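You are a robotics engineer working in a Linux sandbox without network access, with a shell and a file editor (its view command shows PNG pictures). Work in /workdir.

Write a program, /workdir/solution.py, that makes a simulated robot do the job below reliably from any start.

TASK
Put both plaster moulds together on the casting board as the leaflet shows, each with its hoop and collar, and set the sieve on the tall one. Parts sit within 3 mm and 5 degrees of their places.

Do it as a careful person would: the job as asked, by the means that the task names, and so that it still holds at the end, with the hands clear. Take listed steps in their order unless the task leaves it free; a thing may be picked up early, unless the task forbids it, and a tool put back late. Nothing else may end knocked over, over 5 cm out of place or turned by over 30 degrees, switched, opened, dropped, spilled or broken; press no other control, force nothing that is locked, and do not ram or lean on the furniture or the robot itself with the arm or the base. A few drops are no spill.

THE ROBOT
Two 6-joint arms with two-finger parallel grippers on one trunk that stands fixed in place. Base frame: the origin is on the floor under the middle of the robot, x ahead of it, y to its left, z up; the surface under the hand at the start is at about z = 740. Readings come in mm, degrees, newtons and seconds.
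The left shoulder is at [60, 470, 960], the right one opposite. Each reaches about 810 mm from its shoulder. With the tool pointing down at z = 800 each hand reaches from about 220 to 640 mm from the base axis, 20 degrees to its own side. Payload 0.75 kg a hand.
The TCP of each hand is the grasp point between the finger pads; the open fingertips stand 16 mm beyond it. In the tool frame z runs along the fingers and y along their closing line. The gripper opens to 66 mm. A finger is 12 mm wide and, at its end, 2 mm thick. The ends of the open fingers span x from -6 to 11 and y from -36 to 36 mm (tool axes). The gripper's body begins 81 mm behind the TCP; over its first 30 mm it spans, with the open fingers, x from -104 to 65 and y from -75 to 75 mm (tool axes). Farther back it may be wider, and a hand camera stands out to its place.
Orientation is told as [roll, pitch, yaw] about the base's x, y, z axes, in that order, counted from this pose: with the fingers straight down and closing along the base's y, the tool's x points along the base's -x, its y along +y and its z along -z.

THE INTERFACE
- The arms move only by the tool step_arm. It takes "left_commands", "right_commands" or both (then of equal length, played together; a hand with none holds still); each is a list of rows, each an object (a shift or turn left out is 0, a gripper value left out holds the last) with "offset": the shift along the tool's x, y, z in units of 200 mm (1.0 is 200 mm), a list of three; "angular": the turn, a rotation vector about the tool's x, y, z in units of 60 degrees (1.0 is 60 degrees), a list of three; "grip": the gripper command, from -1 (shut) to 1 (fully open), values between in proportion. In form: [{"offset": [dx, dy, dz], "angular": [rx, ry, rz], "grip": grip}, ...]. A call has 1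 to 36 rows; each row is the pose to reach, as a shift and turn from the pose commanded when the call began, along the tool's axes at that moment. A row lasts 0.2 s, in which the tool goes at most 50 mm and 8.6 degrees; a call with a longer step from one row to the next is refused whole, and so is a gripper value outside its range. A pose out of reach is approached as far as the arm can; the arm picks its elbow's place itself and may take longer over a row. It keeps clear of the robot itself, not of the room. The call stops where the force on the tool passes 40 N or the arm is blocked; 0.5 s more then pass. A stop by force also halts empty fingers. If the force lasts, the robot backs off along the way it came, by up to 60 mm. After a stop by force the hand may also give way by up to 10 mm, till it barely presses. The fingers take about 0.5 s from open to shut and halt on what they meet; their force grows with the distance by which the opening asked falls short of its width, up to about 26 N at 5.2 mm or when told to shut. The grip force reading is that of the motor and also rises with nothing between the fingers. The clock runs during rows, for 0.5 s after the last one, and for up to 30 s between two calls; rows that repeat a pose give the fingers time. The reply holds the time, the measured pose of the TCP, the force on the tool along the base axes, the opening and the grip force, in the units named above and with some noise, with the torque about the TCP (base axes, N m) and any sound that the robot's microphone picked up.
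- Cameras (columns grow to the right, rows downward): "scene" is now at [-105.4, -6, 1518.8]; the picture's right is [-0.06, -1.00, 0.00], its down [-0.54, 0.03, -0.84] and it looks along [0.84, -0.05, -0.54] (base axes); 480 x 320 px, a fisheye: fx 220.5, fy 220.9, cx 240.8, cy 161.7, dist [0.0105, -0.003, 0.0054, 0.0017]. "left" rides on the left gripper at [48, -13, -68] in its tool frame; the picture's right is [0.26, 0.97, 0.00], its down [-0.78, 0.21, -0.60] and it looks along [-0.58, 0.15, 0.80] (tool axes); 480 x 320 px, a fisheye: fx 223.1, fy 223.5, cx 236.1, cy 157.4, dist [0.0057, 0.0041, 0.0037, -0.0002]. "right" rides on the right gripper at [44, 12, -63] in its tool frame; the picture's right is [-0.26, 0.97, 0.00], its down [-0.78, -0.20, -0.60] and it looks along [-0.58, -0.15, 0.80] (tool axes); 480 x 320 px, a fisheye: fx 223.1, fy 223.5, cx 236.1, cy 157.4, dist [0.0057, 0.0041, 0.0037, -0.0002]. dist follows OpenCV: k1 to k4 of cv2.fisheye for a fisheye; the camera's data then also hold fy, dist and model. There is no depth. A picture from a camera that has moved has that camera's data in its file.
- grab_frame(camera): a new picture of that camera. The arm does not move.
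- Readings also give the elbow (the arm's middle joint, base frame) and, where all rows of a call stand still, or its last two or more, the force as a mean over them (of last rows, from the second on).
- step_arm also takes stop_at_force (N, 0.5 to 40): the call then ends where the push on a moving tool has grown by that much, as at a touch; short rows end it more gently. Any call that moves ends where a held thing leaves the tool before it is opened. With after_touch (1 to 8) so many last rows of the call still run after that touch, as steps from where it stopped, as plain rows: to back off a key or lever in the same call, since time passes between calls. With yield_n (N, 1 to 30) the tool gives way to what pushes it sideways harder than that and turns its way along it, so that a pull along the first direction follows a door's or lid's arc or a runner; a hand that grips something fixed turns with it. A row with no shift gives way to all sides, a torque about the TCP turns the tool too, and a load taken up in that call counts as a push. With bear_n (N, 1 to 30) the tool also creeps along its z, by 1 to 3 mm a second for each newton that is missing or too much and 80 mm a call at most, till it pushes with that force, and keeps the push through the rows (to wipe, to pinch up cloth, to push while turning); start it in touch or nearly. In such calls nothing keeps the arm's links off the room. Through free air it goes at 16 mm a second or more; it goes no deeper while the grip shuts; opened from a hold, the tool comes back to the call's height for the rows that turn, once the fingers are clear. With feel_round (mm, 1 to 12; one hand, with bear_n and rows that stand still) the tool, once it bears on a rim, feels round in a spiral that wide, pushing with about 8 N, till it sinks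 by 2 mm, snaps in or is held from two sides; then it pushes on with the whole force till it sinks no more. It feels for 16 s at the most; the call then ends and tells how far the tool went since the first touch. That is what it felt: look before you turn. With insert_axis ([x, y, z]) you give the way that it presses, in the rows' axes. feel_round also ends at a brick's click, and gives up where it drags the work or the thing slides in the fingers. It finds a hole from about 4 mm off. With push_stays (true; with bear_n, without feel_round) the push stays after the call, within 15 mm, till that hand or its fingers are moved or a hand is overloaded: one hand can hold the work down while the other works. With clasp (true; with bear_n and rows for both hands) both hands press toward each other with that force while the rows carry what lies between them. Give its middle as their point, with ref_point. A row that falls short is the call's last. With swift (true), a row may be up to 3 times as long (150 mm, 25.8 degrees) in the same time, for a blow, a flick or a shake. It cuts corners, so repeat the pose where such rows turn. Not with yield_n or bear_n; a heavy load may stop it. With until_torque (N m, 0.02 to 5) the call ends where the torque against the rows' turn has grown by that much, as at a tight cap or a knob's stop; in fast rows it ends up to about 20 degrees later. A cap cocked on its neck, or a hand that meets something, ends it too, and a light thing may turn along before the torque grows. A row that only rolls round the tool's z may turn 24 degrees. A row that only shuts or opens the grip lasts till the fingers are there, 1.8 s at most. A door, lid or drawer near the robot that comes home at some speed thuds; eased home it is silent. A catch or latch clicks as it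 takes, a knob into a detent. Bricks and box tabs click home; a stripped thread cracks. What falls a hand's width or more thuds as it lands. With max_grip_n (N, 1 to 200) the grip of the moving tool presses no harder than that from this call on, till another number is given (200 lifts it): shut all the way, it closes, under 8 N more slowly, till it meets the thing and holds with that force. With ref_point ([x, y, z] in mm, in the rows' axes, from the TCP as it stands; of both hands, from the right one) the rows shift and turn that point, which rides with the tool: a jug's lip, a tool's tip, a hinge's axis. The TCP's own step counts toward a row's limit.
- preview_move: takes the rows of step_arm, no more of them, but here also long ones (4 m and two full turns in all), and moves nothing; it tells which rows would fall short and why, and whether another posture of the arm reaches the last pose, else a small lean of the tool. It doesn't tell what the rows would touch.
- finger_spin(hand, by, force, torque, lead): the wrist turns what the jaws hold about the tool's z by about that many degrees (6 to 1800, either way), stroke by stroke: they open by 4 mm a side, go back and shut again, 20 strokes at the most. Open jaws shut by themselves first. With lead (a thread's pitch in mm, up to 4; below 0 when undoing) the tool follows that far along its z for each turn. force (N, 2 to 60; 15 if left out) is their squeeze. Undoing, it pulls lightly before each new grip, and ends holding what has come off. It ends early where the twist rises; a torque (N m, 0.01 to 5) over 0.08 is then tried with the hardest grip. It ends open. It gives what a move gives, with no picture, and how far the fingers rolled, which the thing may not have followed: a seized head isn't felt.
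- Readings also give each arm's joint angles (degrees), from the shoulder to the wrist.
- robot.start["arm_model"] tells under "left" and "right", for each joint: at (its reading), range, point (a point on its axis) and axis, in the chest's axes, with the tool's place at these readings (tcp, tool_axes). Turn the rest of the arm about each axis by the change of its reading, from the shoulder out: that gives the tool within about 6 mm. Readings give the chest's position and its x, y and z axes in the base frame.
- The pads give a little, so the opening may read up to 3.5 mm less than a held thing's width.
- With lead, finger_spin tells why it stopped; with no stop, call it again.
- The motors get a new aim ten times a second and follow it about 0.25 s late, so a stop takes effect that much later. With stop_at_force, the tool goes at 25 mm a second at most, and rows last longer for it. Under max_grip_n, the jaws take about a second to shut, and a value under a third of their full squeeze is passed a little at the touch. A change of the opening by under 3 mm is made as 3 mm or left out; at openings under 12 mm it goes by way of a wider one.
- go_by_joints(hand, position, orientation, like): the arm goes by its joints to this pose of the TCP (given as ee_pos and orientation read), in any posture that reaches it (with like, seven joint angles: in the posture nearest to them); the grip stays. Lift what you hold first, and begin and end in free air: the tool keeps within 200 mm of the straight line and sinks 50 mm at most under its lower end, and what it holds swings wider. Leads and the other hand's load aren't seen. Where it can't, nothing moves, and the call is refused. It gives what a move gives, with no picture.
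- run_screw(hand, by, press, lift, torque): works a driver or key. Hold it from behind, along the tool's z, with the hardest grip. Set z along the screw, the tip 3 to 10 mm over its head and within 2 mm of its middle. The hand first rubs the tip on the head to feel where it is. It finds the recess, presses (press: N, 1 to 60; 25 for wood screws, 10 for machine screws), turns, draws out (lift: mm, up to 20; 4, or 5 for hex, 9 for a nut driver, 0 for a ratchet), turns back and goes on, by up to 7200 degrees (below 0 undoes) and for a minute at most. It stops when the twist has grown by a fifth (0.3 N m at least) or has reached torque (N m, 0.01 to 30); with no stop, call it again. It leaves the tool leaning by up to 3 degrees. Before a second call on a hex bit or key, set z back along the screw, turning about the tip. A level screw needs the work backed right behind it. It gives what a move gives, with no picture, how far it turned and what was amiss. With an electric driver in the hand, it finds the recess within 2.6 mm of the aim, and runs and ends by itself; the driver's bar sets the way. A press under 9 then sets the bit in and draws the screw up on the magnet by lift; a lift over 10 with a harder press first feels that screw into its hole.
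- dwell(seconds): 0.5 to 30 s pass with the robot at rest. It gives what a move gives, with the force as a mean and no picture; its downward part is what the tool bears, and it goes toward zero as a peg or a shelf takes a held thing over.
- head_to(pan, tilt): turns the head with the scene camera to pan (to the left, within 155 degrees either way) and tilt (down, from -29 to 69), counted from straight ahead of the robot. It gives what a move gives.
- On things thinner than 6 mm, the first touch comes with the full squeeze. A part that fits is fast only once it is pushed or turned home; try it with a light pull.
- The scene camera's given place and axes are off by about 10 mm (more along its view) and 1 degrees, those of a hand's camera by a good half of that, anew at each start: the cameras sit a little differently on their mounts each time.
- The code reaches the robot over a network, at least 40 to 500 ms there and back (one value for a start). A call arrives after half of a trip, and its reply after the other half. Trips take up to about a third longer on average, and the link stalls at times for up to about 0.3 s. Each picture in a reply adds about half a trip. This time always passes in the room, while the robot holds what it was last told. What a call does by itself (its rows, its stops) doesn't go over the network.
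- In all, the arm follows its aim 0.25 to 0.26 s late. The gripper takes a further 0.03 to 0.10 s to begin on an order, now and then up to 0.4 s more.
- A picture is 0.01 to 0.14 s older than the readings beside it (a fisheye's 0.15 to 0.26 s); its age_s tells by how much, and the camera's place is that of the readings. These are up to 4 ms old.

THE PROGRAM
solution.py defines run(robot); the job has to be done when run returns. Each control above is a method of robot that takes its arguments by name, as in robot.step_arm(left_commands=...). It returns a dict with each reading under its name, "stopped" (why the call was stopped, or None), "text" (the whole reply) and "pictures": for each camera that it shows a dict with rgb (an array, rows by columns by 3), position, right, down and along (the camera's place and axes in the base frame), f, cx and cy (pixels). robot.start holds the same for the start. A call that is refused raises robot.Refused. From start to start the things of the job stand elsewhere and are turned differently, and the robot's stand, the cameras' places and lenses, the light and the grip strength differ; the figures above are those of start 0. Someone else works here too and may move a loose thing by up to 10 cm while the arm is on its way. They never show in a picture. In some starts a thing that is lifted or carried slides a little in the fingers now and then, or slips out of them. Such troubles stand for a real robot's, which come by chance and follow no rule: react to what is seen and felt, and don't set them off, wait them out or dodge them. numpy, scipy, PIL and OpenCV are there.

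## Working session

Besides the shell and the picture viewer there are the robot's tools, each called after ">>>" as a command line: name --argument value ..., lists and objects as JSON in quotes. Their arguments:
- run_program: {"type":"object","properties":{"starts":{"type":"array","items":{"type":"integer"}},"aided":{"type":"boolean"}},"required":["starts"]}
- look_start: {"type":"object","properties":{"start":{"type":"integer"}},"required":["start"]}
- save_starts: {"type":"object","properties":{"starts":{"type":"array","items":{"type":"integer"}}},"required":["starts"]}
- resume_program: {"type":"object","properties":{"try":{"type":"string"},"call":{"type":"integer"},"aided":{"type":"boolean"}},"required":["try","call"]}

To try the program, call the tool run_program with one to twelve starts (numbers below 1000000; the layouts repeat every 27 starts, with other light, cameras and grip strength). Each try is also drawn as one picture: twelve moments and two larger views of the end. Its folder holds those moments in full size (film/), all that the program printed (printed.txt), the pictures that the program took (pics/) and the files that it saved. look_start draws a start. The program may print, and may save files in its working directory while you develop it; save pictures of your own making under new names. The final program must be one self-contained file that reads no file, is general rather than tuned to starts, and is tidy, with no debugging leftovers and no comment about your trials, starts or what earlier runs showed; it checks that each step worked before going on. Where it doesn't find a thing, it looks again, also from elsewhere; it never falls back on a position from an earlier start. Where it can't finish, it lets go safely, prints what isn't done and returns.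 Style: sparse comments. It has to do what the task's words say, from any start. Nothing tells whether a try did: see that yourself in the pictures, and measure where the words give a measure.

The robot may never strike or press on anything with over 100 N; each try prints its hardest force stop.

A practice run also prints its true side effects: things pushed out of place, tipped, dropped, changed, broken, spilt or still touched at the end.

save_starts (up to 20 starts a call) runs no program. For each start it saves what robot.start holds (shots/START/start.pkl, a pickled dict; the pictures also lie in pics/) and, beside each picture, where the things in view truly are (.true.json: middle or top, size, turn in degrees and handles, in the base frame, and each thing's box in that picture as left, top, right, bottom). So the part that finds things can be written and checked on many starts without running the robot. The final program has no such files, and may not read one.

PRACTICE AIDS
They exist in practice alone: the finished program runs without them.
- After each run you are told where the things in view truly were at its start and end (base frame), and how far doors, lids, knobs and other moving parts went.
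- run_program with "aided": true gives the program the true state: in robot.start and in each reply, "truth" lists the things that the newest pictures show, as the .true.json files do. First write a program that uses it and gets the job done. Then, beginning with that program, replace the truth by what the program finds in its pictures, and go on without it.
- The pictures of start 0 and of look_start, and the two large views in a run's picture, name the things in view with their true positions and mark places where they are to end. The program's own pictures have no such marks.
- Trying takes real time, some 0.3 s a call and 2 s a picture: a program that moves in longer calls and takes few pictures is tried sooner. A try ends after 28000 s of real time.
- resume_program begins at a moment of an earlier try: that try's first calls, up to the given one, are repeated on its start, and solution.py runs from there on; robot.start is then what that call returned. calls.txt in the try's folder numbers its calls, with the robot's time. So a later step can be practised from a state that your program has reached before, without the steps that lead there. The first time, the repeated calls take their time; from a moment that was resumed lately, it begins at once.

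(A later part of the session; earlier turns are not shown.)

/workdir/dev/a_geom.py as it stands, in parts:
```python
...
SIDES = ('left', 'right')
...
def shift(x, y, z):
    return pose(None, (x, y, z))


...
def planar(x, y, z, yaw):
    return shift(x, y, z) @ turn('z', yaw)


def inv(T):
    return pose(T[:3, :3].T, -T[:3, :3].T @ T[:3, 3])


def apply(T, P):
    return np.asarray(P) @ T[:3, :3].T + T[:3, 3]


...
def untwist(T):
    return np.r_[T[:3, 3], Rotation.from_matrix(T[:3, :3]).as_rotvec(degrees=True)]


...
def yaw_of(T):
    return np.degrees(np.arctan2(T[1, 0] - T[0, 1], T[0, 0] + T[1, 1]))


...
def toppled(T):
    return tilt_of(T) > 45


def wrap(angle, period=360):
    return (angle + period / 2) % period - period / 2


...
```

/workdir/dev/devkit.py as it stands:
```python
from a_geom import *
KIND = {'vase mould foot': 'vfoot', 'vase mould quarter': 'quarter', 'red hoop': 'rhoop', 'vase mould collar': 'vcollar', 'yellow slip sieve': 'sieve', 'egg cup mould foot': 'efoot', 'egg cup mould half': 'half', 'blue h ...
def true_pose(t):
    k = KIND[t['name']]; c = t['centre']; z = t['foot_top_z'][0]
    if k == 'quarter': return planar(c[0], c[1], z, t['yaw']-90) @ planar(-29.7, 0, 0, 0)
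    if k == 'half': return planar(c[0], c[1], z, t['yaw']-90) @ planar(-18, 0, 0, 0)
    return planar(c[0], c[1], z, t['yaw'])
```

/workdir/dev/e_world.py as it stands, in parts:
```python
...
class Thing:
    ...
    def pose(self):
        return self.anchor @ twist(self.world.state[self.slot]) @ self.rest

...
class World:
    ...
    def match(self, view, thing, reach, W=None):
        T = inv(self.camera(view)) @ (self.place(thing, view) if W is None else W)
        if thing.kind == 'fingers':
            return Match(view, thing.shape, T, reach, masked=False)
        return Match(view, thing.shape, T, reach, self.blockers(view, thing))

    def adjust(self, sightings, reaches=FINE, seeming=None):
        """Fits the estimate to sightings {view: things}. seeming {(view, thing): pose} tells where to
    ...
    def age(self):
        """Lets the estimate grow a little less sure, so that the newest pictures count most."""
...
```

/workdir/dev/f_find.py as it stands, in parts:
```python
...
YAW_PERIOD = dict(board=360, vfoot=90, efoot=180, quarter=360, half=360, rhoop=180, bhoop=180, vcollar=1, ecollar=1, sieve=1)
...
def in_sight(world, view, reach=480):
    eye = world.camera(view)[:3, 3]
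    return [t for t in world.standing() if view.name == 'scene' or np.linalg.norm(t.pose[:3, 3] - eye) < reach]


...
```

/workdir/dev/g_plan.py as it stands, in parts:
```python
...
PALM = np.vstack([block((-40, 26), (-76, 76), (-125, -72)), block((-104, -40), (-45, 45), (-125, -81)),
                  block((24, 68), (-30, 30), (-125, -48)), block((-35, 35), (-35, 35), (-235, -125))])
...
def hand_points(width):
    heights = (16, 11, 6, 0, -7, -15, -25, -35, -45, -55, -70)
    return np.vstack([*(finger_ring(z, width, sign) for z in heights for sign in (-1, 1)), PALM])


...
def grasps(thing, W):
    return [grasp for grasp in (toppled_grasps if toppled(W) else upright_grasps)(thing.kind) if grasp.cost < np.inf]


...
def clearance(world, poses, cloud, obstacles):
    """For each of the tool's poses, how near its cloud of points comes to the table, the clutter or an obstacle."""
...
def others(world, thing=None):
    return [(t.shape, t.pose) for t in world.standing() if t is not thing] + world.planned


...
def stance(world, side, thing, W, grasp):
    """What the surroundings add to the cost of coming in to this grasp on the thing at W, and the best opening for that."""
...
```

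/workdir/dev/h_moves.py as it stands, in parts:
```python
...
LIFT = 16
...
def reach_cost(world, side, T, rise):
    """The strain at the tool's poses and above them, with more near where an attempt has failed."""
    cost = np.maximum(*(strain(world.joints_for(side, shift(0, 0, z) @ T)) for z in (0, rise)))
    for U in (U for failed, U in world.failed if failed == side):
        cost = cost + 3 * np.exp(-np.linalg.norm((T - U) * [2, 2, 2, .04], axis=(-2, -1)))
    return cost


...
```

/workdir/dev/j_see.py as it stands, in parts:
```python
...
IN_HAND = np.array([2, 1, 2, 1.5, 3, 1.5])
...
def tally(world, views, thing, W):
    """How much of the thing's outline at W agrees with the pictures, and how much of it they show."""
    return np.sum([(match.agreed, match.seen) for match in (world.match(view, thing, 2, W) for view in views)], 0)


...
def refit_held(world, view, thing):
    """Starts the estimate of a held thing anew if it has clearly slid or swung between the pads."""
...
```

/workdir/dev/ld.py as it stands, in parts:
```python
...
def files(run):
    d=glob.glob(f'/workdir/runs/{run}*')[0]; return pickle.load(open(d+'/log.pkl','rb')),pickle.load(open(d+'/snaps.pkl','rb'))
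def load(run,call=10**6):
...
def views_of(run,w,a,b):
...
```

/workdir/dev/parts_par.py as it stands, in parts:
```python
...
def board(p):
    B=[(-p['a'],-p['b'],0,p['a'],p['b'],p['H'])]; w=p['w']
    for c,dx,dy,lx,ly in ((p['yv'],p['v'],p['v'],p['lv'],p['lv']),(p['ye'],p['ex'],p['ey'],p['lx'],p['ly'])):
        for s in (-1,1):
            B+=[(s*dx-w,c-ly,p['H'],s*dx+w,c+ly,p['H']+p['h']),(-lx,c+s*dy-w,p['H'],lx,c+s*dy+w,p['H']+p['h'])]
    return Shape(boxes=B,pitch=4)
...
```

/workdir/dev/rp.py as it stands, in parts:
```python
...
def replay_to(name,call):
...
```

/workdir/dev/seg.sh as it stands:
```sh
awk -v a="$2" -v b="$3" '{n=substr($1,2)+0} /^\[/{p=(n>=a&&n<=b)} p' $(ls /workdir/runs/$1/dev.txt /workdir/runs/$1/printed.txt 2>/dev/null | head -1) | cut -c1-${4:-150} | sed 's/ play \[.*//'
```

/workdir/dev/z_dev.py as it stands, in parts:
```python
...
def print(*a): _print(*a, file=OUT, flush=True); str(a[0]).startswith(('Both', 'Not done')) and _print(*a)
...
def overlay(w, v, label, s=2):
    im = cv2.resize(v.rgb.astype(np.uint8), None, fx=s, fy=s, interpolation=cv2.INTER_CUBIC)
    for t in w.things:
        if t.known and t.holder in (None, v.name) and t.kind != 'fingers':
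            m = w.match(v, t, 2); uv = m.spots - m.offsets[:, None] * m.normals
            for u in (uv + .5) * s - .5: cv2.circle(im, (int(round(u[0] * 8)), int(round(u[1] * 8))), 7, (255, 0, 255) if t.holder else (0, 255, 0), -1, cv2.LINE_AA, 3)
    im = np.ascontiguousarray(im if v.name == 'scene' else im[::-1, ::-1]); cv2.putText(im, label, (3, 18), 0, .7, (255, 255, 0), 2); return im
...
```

View /workdir/tmp/b.png

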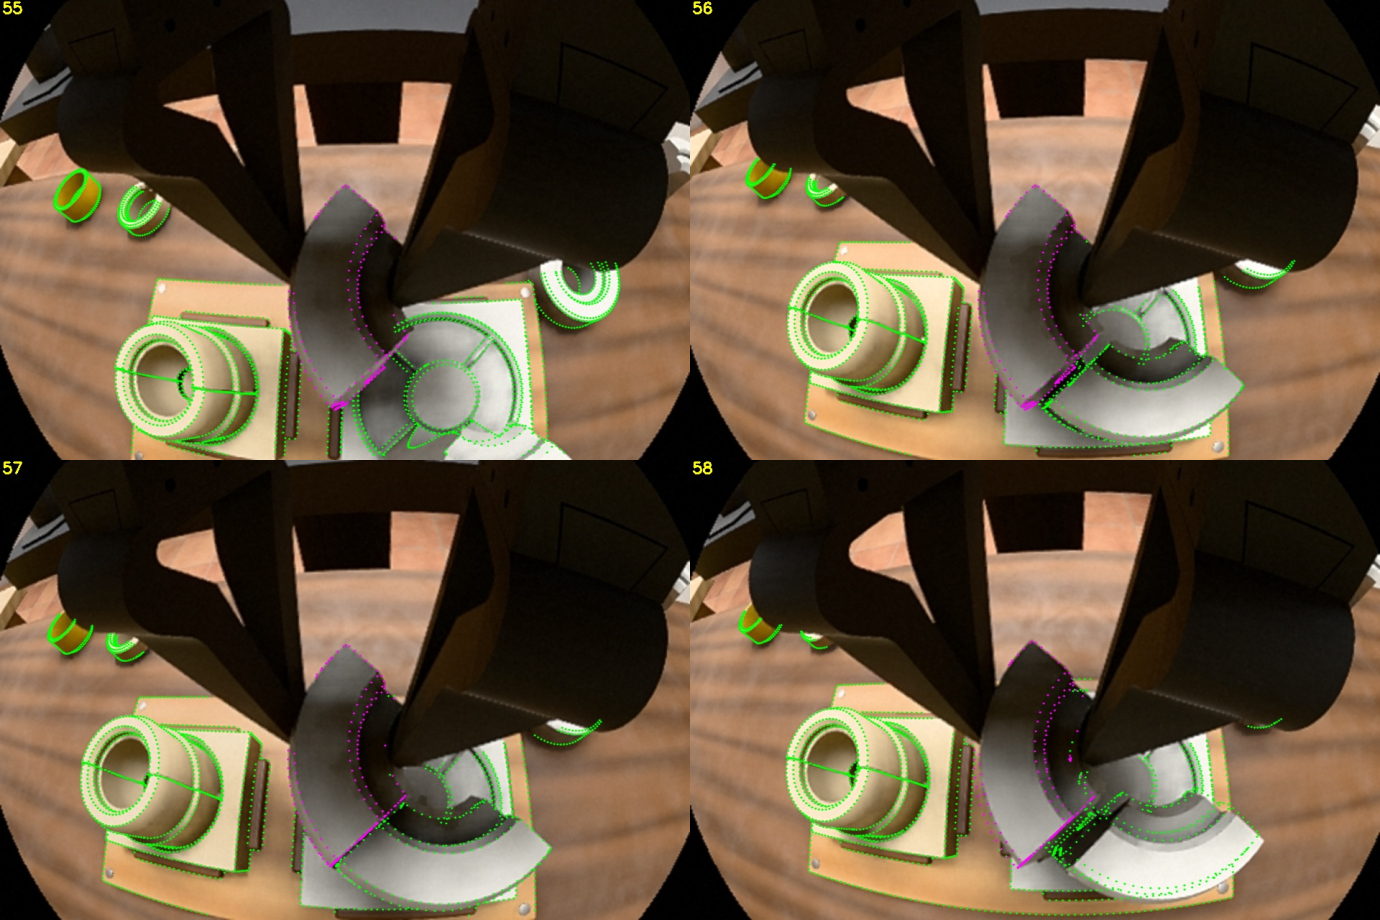

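View /workdir/tmp/a.png

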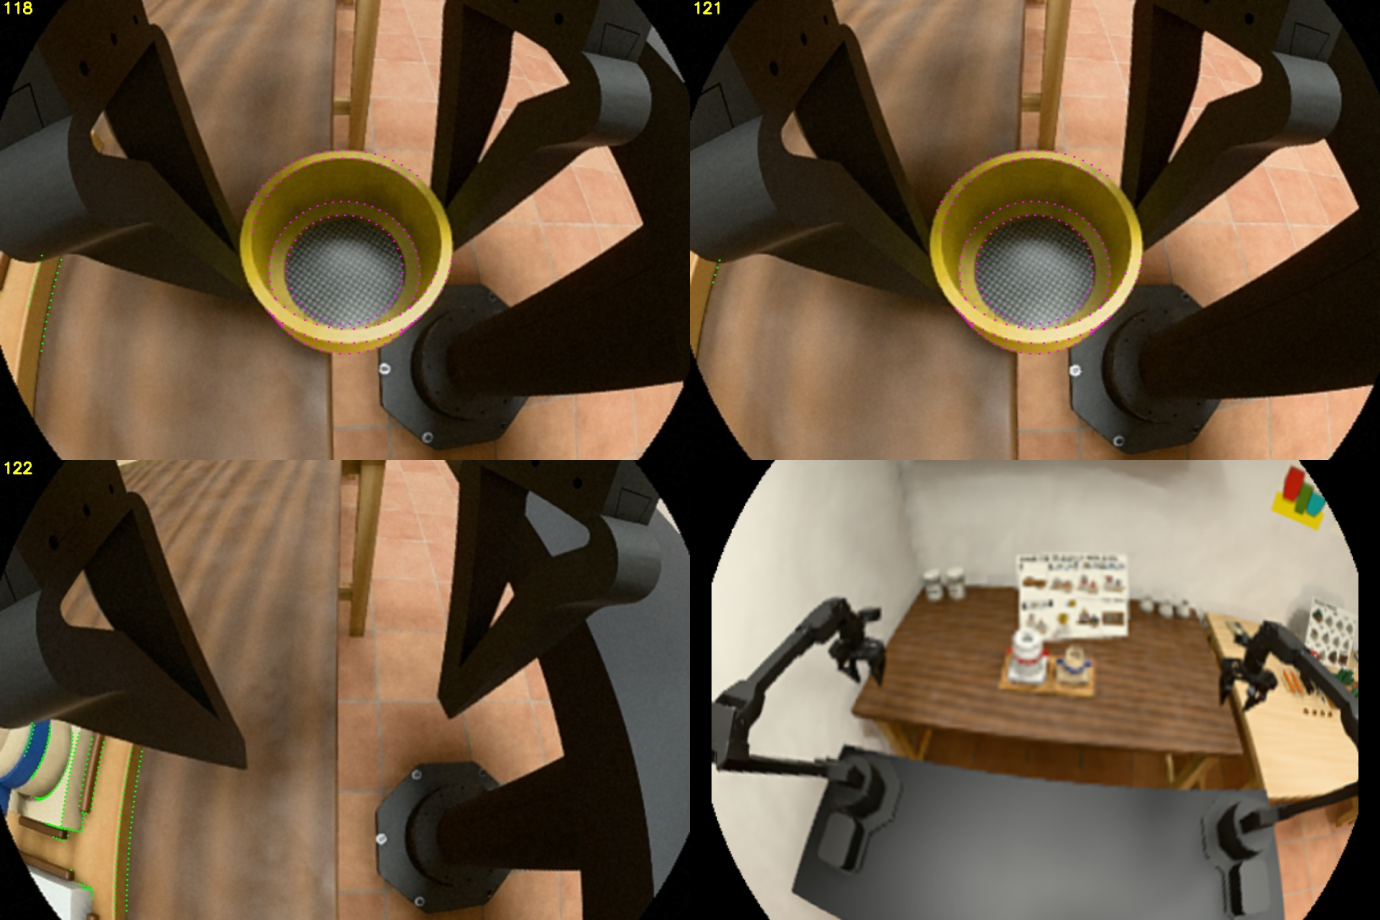

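```bash
cd /workdir/dev; export OMP_NUM_THREADS=1 OPENBLAS_NUM_THREADS=1; cat > t61.py <<'EOF'
from rp import *
from z_dev import overlay
run=sys.argv[1]; c=int(sys.argv[2])
w,places,s,m=replay_to(run,c-1); t=m.thing
v=[v for v in views_of(run,w,c-1,c+2) if v.name==m.side][0]
P=t.pose; d=lambda: untwist(inv(P@shift(*t.shape.middle))@t.pose@shift(*t.shape.middle))
print('sd',np.sqrt(np.diag(w.cov)[t.slot]).round(2), 'tally',tally(w,[v],t,None)); ims=[overlay(w,v,'before',4)[400:1280,700:1600]]
w.age(); w.cov[t.slot,t.slot]+=np.square(IN_HAND/5); refit_held(w,v,t); print('refit',d(),tally(w,[v],t,None))
w.adjust({v:[t]+in_sight(w,v,380)}); print('adjust',d(),tally(w,[v],t,None)); ims.append(overlay(w,v,'after',4)[400:1280,700:1600])
cv2.imwrite('/workdir/tmp/a.png',np.hstack(ims)[...,::-1])
EOF
python3 t61.py 028_start142 353
```

```text
sd [0.2 0.2 0.3 0.2 0.3 0.2] tally [ 80.1 115.9]
refit [ 2.  -1.1 -0.3 -1.3 -2.7 -0.2] [108.2 153. ]
adjust [ 1.9 -1.1 -0.4 -1.5 -2.5 -0.2] [108.7 152. ]
```

View /workdir/tmp/a.png

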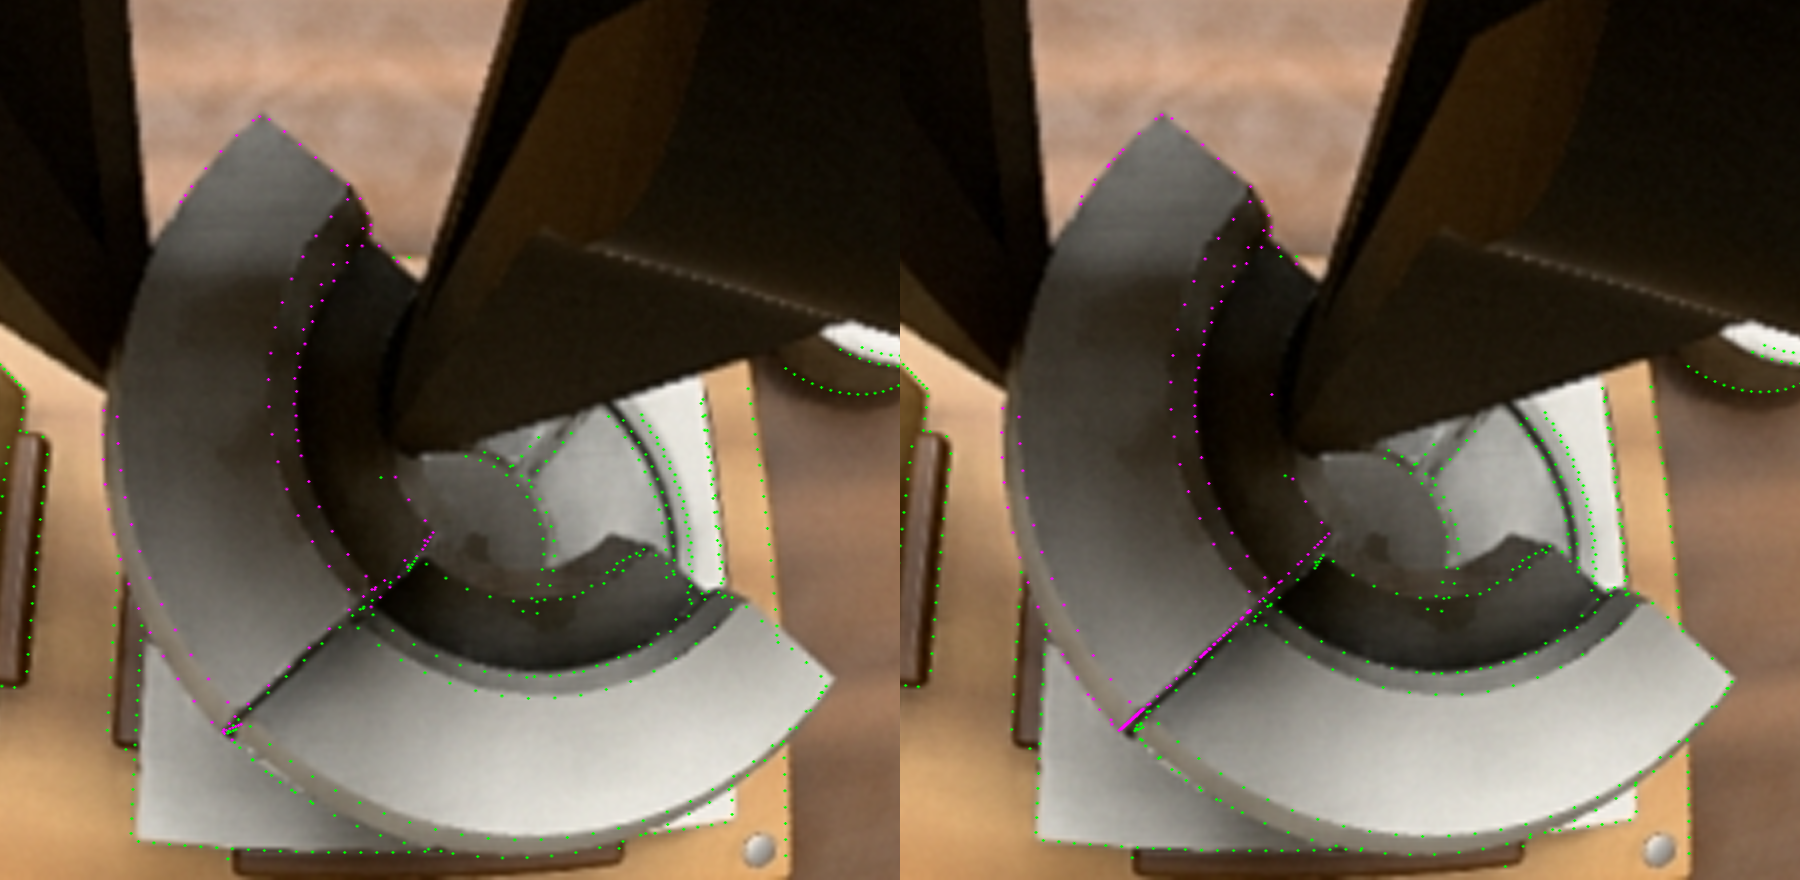

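```bash
cd /workdir/dev; export OMP_NUM_THREADS=1 OPENBLAS_NUM_THREADS=1; cat > t62.py <<'EOF'
from ld import *
from z_dev import overlay
run='028_start142'; print([k for k,_ in files(run)[1]])
w,places,s,k=load(run,int(sys.argv[1])); t=[t for t in w.parts if t.known and toppled(t.pose)][0]
print(k,t.pose.round(2),t.middle)
for g in grasps(t,t.pose):
    T=t.pose@g.pose
    r=[(float(reach_cost(w,sd,T,LIFT)),stance(w,sd,t,t.pose,g)[0]) for sd in SIDES]
    if T[2,2]<-.3: print(T[:3,3],T[:3,2].round(2).tolist(),'w %.0f c %.1f'%(g.width,g.cost),np.array(r).ravel(),'palm',clearance(w,[T],PALM,others(w,t)),'fing',clearance(w,[T],hand_points(66)[:-len(PALM)],others(w,t)))
V=views_of(run,w,k-61,k); V=sorted(V,key=lambda v:-w.match(v,t,2).seen)[:4]
ims=[overlay(w,v,str(v.k)) for v in V]; cv2.imwrite('/workdir/tmp/a.png',np.vstack([np.hstack(ims[:2]),np.hstack(ims[2:])])[...,::-1])
EOF
python3 t62.py 830
```

```text
[61, 105, 145, 190, 242, 282, 325, 485, 493, 551, 595, 634, 677, 717, 756, 814, 871, 928, 985, 1042, 1099]
814 [[ -0.5   0.2   0.8 549.8]
 [  0.1   1.   -0.2  75.5]
 [ -0.9   0.   -0.5 824.7]
 [  0.    0.    0.    1. ]] [579.6  70.  771.6]
[592.1  67.7 769.4] [-0.0, 0.0, -1.0] w 64 c 4.3 [inf inf inf inf] palm [-8.] fing [13.4]
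[596.2  66.9 768.9] [-0.26, 0.05, -0.97] w 62 c 3.2 [inf inf inf inf] palm [-8.] fing [12.2]
[600.   66.2 767.3] [-0.49, 0.09, -0.86] w 61 c 1.6 [inf inf inf inf] palm [-8.] fing [11.2]
[602.2  65.8 765.7] [-0.63, 0.12, -0.76] w 62 c 1.6 [inf inf inf inf] palm [-8.] fing [10.5]
[603.2  65.6 764.7] [-0.7, 0.13, -0.7] w 62 c 1.6 [inf inf inf inf] palm [-8.] fing [8.]
[604.1  65.4 763.7] [-0.76, 0.14, -0.64] w 62 c 1.8 [inf inf inf inf] palm [-8.] fing [4.6]
[605.   65.3 762.6] [-0.81, 0.15, -0.57] w 62 c 1.8 [inf inf inf inf] palm [-16.6] fing [0.9]
[605.7  65.1 761.4] [-0.85, 0.16, -0.5] w 62 c 1.8 [inf inf inf inf] palm [-28.6] fing [0.]
[606.3  65.  760.2] [-0.89, 0.17, -0.42] w 62 c 1.8 [inf inf inf inf] palm [-40.3] fing [-2.3]
[606.9  64.9 758.9] [-0.93, 0.17, -0.34] w 62 c 1.5 [inf inf inf inf] palm [-51.6] fing [-2.3]
[592.1  67.7 769.4] [-0.0, 0.0, -1.0] w 62 c 4.4 [inf inf inf inf] palm [-12.5] fing [13.4]
[596.2  66.9 768.9] [-0.26, 0.05, -0.97] w 62 c 2.9 [inf inf inf inf] palm [-8.] fing [11.6]
[600.   66.2 767.3] [-0.49, 0.09, -0.86] w 61 c 1.6 [inf inf inf inf] palm [-8.] fing [9.9]
[602.2  65.8 765.7] [-0.63, 0.12, -0.76] w 62 c 1.7 [inf inf inf inf] palm [-8.] fing [8.9]
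[603.2  65.6 764.7] [-0.7, 0.13, -0.7] w 62 c 1.9 [inf inf inf inf] palm [-8.] fing [8.]
[604.1  65.4 763.7] [-0.76, 0.14, -0.64] w 62 c 2.0 [inf inf inf inf] palm [-8.] fing [4.]
[605.   65.3 762.6] [-0.81, 0.15, -0.57] w 62 c 1.8 [inf inf inf inf] palm [-8.] fing [0.9]
[605.7  65.1 761.4] [-0.85, 0.16, -0.5] w 62 c 1.7 [inf inf inf inf] palm [-13.8] fing [-2.3]
[606.3  65.  760.2] [-0.89, 0.17, -0.42] w 62 c 1.9 [inf inf inf inf] palm [-21.4] fing [-2.3]
[606.9  64.9 758.9] [-0.93, 0.17, -0.34] w 62 c 1.7 [inf inf inf inf] palm [-28.9] fing [-2.3]
```

View /workdir/tmp/a.png

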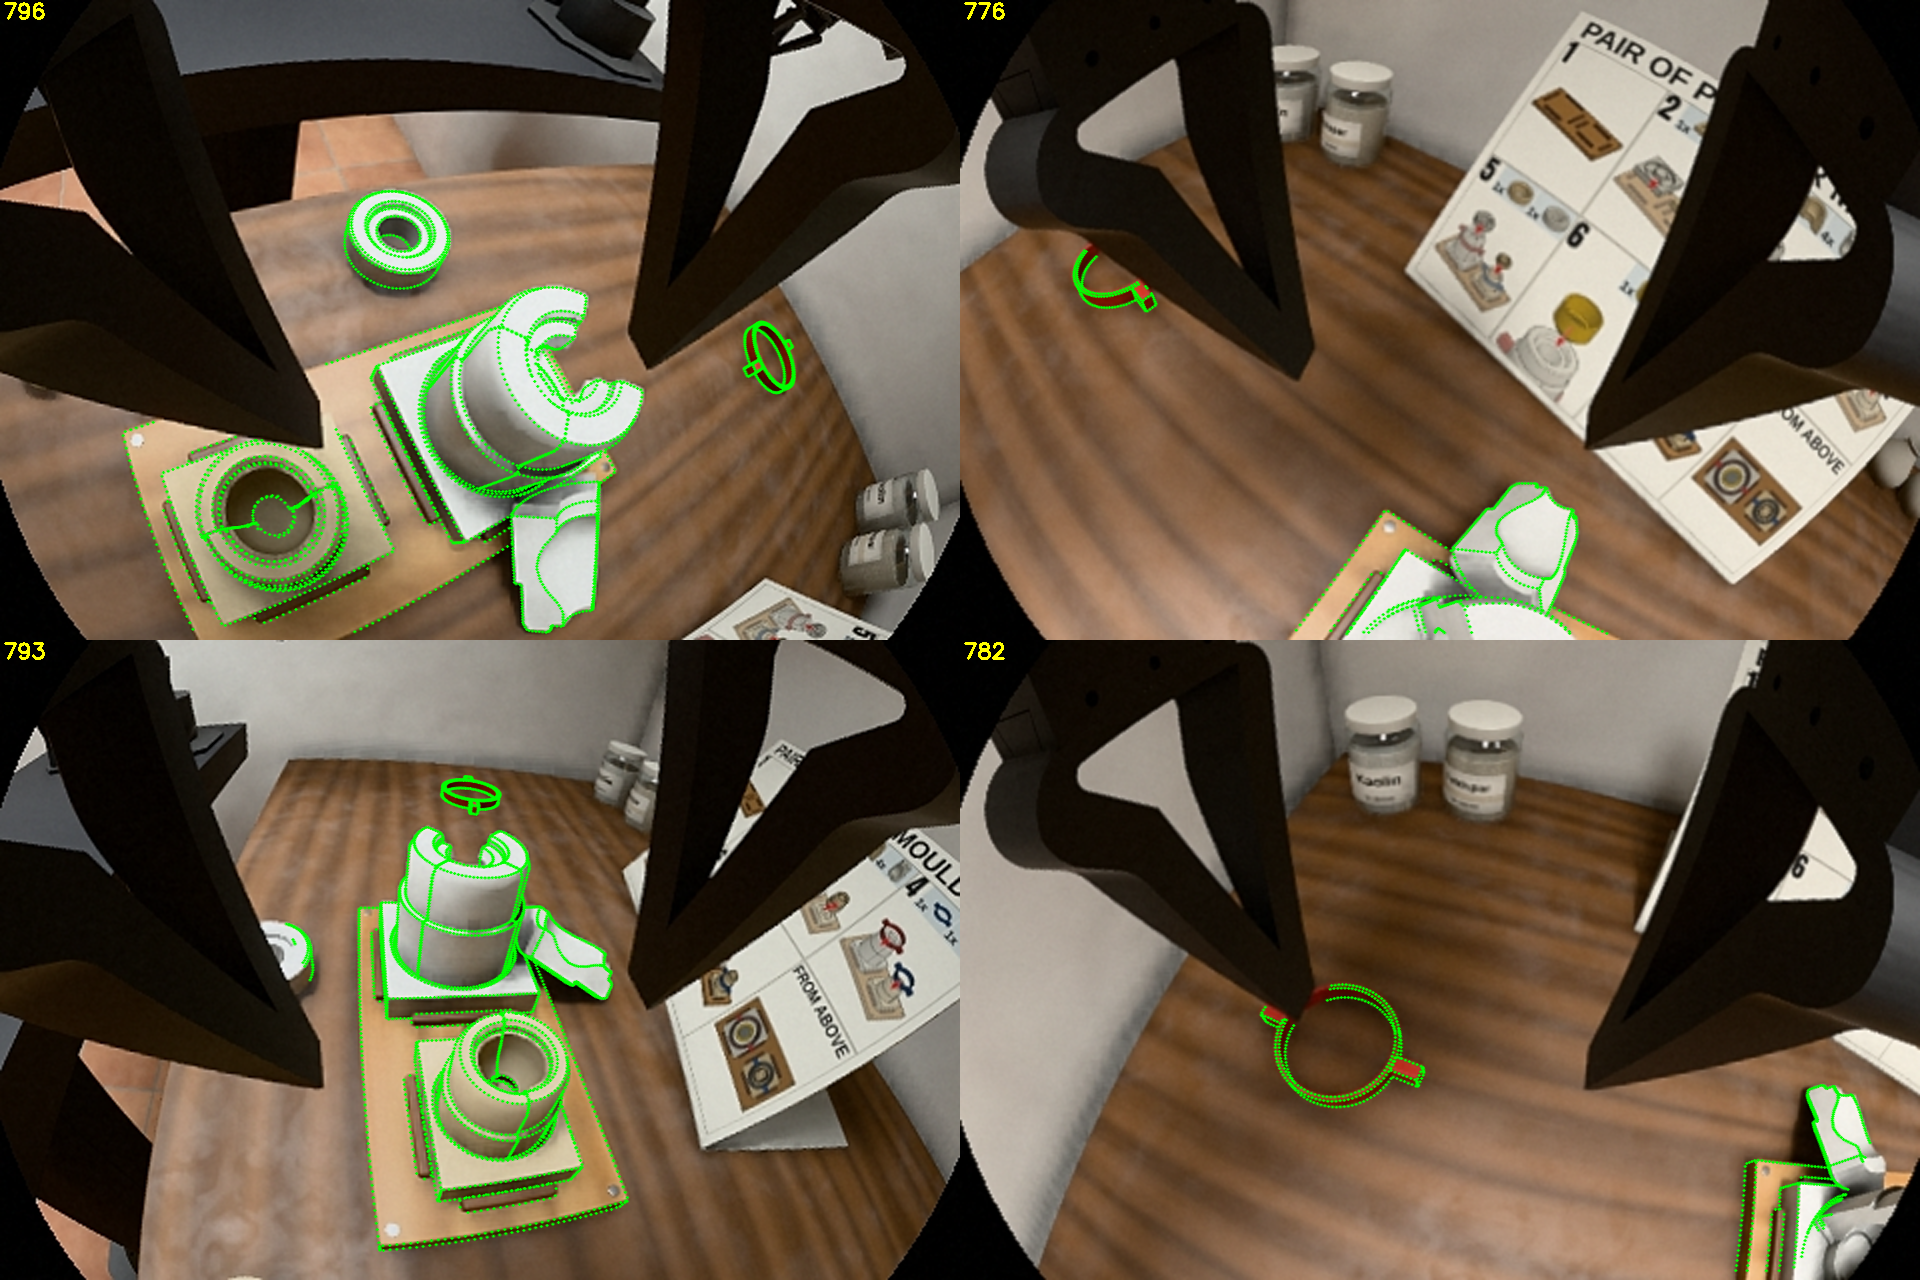

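```bash
cd /workdir/dev; export OMP_NUM_THREADS=1 OPENBLAS_NUM_THREADS=1; cat > t63.py <<'EOF'
"""Final absolute errors: truth and estimate."""
from ld import *
NOM=dict(vfoot=70,quarter=70,rhoop=70,vcollar=70,sieve=70,efoot=-80,half=-80,bhoop=-80,ecollar=-80)
R=[]
for d in sorted(sum((glob.glob(f'/workdir/runs/{r}_start*') for r in sys.argv[1:]),[])):
    run=d.split('/')[-1]; w,places,s,k=load(run); L,_=files(run)
    B=w.board.pose; b=np.array([round((B[0,3]-25)/50)*50+25,round(B[1,3]/50)*50]); last={}
    for _,_,rep in L['log'][-150:]:
        for x in rep.get('truth') or []:
            if x['name'] in KIND: last[(KIND[x['name']],round(x['yaw']/90)%4 if KIND[x['name']] in('half','quarter') else 0)]=x
    o=''
    for p in places:
        if not p.thing: continue
        t=p.thing; E=inv(B)@t.pose; e=apply(E,t.shape.middle)[:2]
        x=min([x for (k,_),x in last.items() if k==p.kind],key=lambda x:np.hypot(*(np.array(x['centre'][:2])-b-e)),default=None)
        if not x: continue
        nom=apply(planar(0,NOM[p.kind],0,p.yaw),t.shape.middle)[:2]; tr=np.array(x['centre'][:2])-b-nom; e=e-nom
        if np.hypot(*tr)>8: continue
        ty=wrap(x['yaw'],90); ey=wrap(yaw_of(E),90); R.append((p.kind,*tr,*e,ty,ey))
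        if np.hypot(*tr)>1.9 or (YAW_PERIOD[p.kind]>1 and abs(ty)>2): o+=f' {p.kind[:2]} true{tr} est{e}'+(f' yaw {ty:.0f}/{ey:.1f}' if YAW_PERIOD[p.kind]>1 else '')
    print(run,o); files.cache_clear()
for k in NOM:
    A=np.array([r[1:] for r in R if r[0]==k]); print(k,len(A),'true rms',np.sqrt((A[:,:2]**2).mean(0)).round(2).tolist(),'max %.1f'%np.hypot(A[:,0],A[:,1]).max(),'est-true mean',(A[:,2:4]-A[:,:2]).mean(0).round(2).tolist(),'sd',(A[:,2:4]-A[:,:2]).std(0).round(2).tolist(),'yaw rms %.1f'%np.sqrt((A[:,4]**2).mean()) if YAW_PERIOD[k]>1 else '')
EOF
python3 t63.py 027 028; bash seg.sh 028_start71 184 281 150 | grep -E "PICK|SEAT|SNUG|PUT|inhand"
```

```text
027_start55  qu true[ 0.3 -2. ] est[ 1.4 -0.9] yaw 0/0.9 qu true[ 1.7 -1. ] est[ 1.2 -0.7] yaw 0/-0.9 qu true[ 1.  -1.7] est[ 1.5 -0.8] yaw 0/0.3 bh true[-2.  0.] est[-1.2 -0.2] yaw 0/-0.5 rh true[ 1. -2.] est[ 2.2 -1.7] yaw 0/0.2 si true[ 1. -2.] est[ 1.9 -2. ]
027_start56  qu true[-1.  -1.7] est[ 0.1 -0.4] yaw 0/0.1 ec true[ 0. -2.] est[ 0.3 -1.9]
027_start58  bh true[-1.  2.] est[-0.6  0.4] yaw 0/-0.3
027_start59  qu true[ 1.7 -1. ] est[ 1.4 -0.9] yaw 0/-0.0 rh true[ 2. -1.] est[ 1.7 -0.2] yaw 0/-0.3
027_start60  qu true[ 0.7 -2. ] est[-0.1 -1.2] yaw 1/0.3
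027_start62 
027_start63 
027_start67 
027_start68 
027_start71 
027_start75  ha true[ 0. -2.] est[ 0.6 -2.1] yaw 0/1.2 qu true[-1.   1.7] est[-1.4  1.3] yaw 0/-0.8 bh true[ 0. -2.] est[ 0.4 -2.6] yaw 0/-0.0 ec true[ 0. -3.] est[ 0.5 -3.1] vc true[-2.  1.] est[-1.3  1.2] si true[-2.  1.] est[-1.8  0.8]
027_start79  ha true[-2.  1.] est[-1.  -0.3] yaw 0/1.4 ec true[-2.  1.] est[-1.9 -0.2]
028_start135  ha true[-1. -2.] est[-0.6 -2.7] yaw 1/1.8 bh true[ 0. -2.] est[-0.6 -2.3] yaw 0/-0.5 ec true[-1. -3.] est[-0.7 -3.1]
028_start138  ha true[2. 0.] est[ 1.3 -0.3] yaw 0/0.5 qu true[-1.   1.7] est[-1.3  0.7] yaw 0/-0.7 qu true[-2.   0.3] est[-1.2  0.6] yaw 0/-1.1
028_start142  ha true[1. 2.] est[1.2 1. ] yaw 0/-0.4 qu true[-1.7  1. ] est[-0.6  0.9] yaw 0/0.3
028_start145  vc true[-2.  1.] est[-1.5  1. ]
028_start146  bh true[ 0. -2.] est[ 0.4 -2.7] yaw 0/-0.5 ec true[ 0. -2.] est[-0.  -2.1]
028_start147  ha true[1. 2.] est[0.8 1.3] yaw 0/1.1 qu true[-1.7 -1. ] est[-0.5  0.3] yaw 0/0.4 qu true[-1.  -1.7] est[-0.9 -0.3] yaw 0/0.5 bh true[0. 2.] est[0.8 1.3] yaw 0/-0.1 ec true[1. 3.] est[0.9 2.4]
028_start150  qu true[-1.   1.7] est[-0.1  0.8] yaw 0/0.5 ec true[ 1. -2.] est[ 1.1 -2.3] vc true[-2.  0.] est[-1.1  0.3]
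028_start151  si true[-2.  2.] est[-1.8  1.9]
028_start62  qu true[ 2.  -0.3] est[ 1.4 -1.3] yaw 1/-1.4
028_start63 
028_start68  ha true[-2. -1.] est[-1.4 -1.8] yaw 1/1.6 qu true[-1.7 -1. ] est[-0.3 -1.1] yaw 0/0.0 bh true[-2. -1.] est[-1.2 -1.7] yaw 0/-0.3 ec true[-3. -1.] est[-2.9 -1.3]
028_start71  ha true[1. 0.] est[1. 0.] yaw -4/-1.1 ha true[0. 2.] est[0.6 1.4] yaw -3/-1.7 rh true[ 0. -2.] est[ 0.8 -1.5] yaw 0/0.1 vc true[-2. -1.] est[-0.6 -0.8] si true[-2. -1.] est[-0.7 -0.4]
vfoot 23 true rms [0.63, 0.59] max 1.4 est-true mean [0.26, -0.06] sd [0.33, 0.38] yaw rms 0.0
quarter 79 true rms [0.89, 0.92] max 2.1 est-true mean [0.28, 0.06] sd [0.83, 0.79] yaw rms 0.6
rhoop 19 true rms [0.89, 0.92] max 2.2 est-true mean [0.43, 0.18] sd [0.6, 0.44] yaw rms 0.4
vcollar 19 true rms [1.18, 0.76] max 2.2 est-true mean [0.38, -0.03] sd [0.54, 0.33] 
sieve 18 true rms [1.19, 1.0] max 2.8 est-true mean [0.49, 0.15] sd [0.47, 0.31] 
efoot 21 true rms [0.65, 0.65] max 1.4 est-true mean [0.13, -0.3] sd [0.29, 0.28] yaw rms 0.3
half 40 true rms [0.89, 0.99] max 2.2 est-true mean [0.19, -0.43] sd [0.35, 0.49] yaw rms 1.0
bhoop 19 true rms [0.95, 1.26] max 2.2 est-true mean [0.25, -0.64] sd [0.45, 0.43] yaw rms 0.4
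ecollar 19 true rms [1.12, 1.57] max 3.2 est-true mean [0.2, -0.34] sd [0.39, 0.44] 
[184 437s]   PUT efoot ok error [ 0.   0.6 -1.3  0.8  0.9  0.7] est [ 574.4 -130.3  770.6] truth ([575.0, -130.0, 772.0], 90.0, 0)
[184 437s] PICK half right at [ 540.8 -420.4  769.8] lean 20 w 15.2 cost 2.2 to [ 574.4 -130.4  772. ] real 458
[199 468s]   width 14.8 inhand-nominal [-1.7 -1.9 -0.8 -1.1  0.2 -1.9]
[215 498s]   SEAT True [ 1.4  0.8  0.8  0.2 -0.6  0.2] J [ 28.5  61.   46.8   9.2  53.8 -17.8] aim [-0.7 -0.5]
[217 501s]   SNUG [-0.7 -1.  -0.7] [-1.9 -1.4  0. ]
[224 515s]   PUT half ok error [0. 0. 0. 0. 0. 0.] est [ 591.8 -130.5  802.1] truth ([592.0, -131.0, 802.0], 90.0, 0)
[224 515s] PICK half right at [ 453.9 -368.8  770.1] lean 15 w 15.2 cost 2.3 to [ 573.8 -130.7  772. ] real 506
[239 545s]   width 15.6 inhand-nominal [ 0.4 -0.2 -1.7 -1.2 -0.2 -1. ]
[259 579s]   SEAT False [-0.5  0.1 -3.4 -0.1 -0.5 -0.4] J [ 32.3  61.5  44.1  10.   61.4 -30.1] aim [-0.6 -0.5]
[272 598s]   SEAT True [-0.6  0.6 -2.9  0.2  0.8 -0.3] J [ 32.8  60.5  46.2   8.6  59.2 -29.2] aim [-1.3 -0.5]
[274 602s]   SNUG [-0.2  0.4  3. ] [-1.4 -0.4  3.7]
[281 615s]   PUT half ok error [-0.  0.  0.  0.  0.  0.] est [ 556.  -130.7  802.1] truth ([557.0, -128.0, 802.0], -92.0, 0)
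[281 615s] PICK quarter left at [374.8 107.2 793.3] lean 0 w 27.2 cost 7.3 to [424.  105.3 740. ] real 583
```

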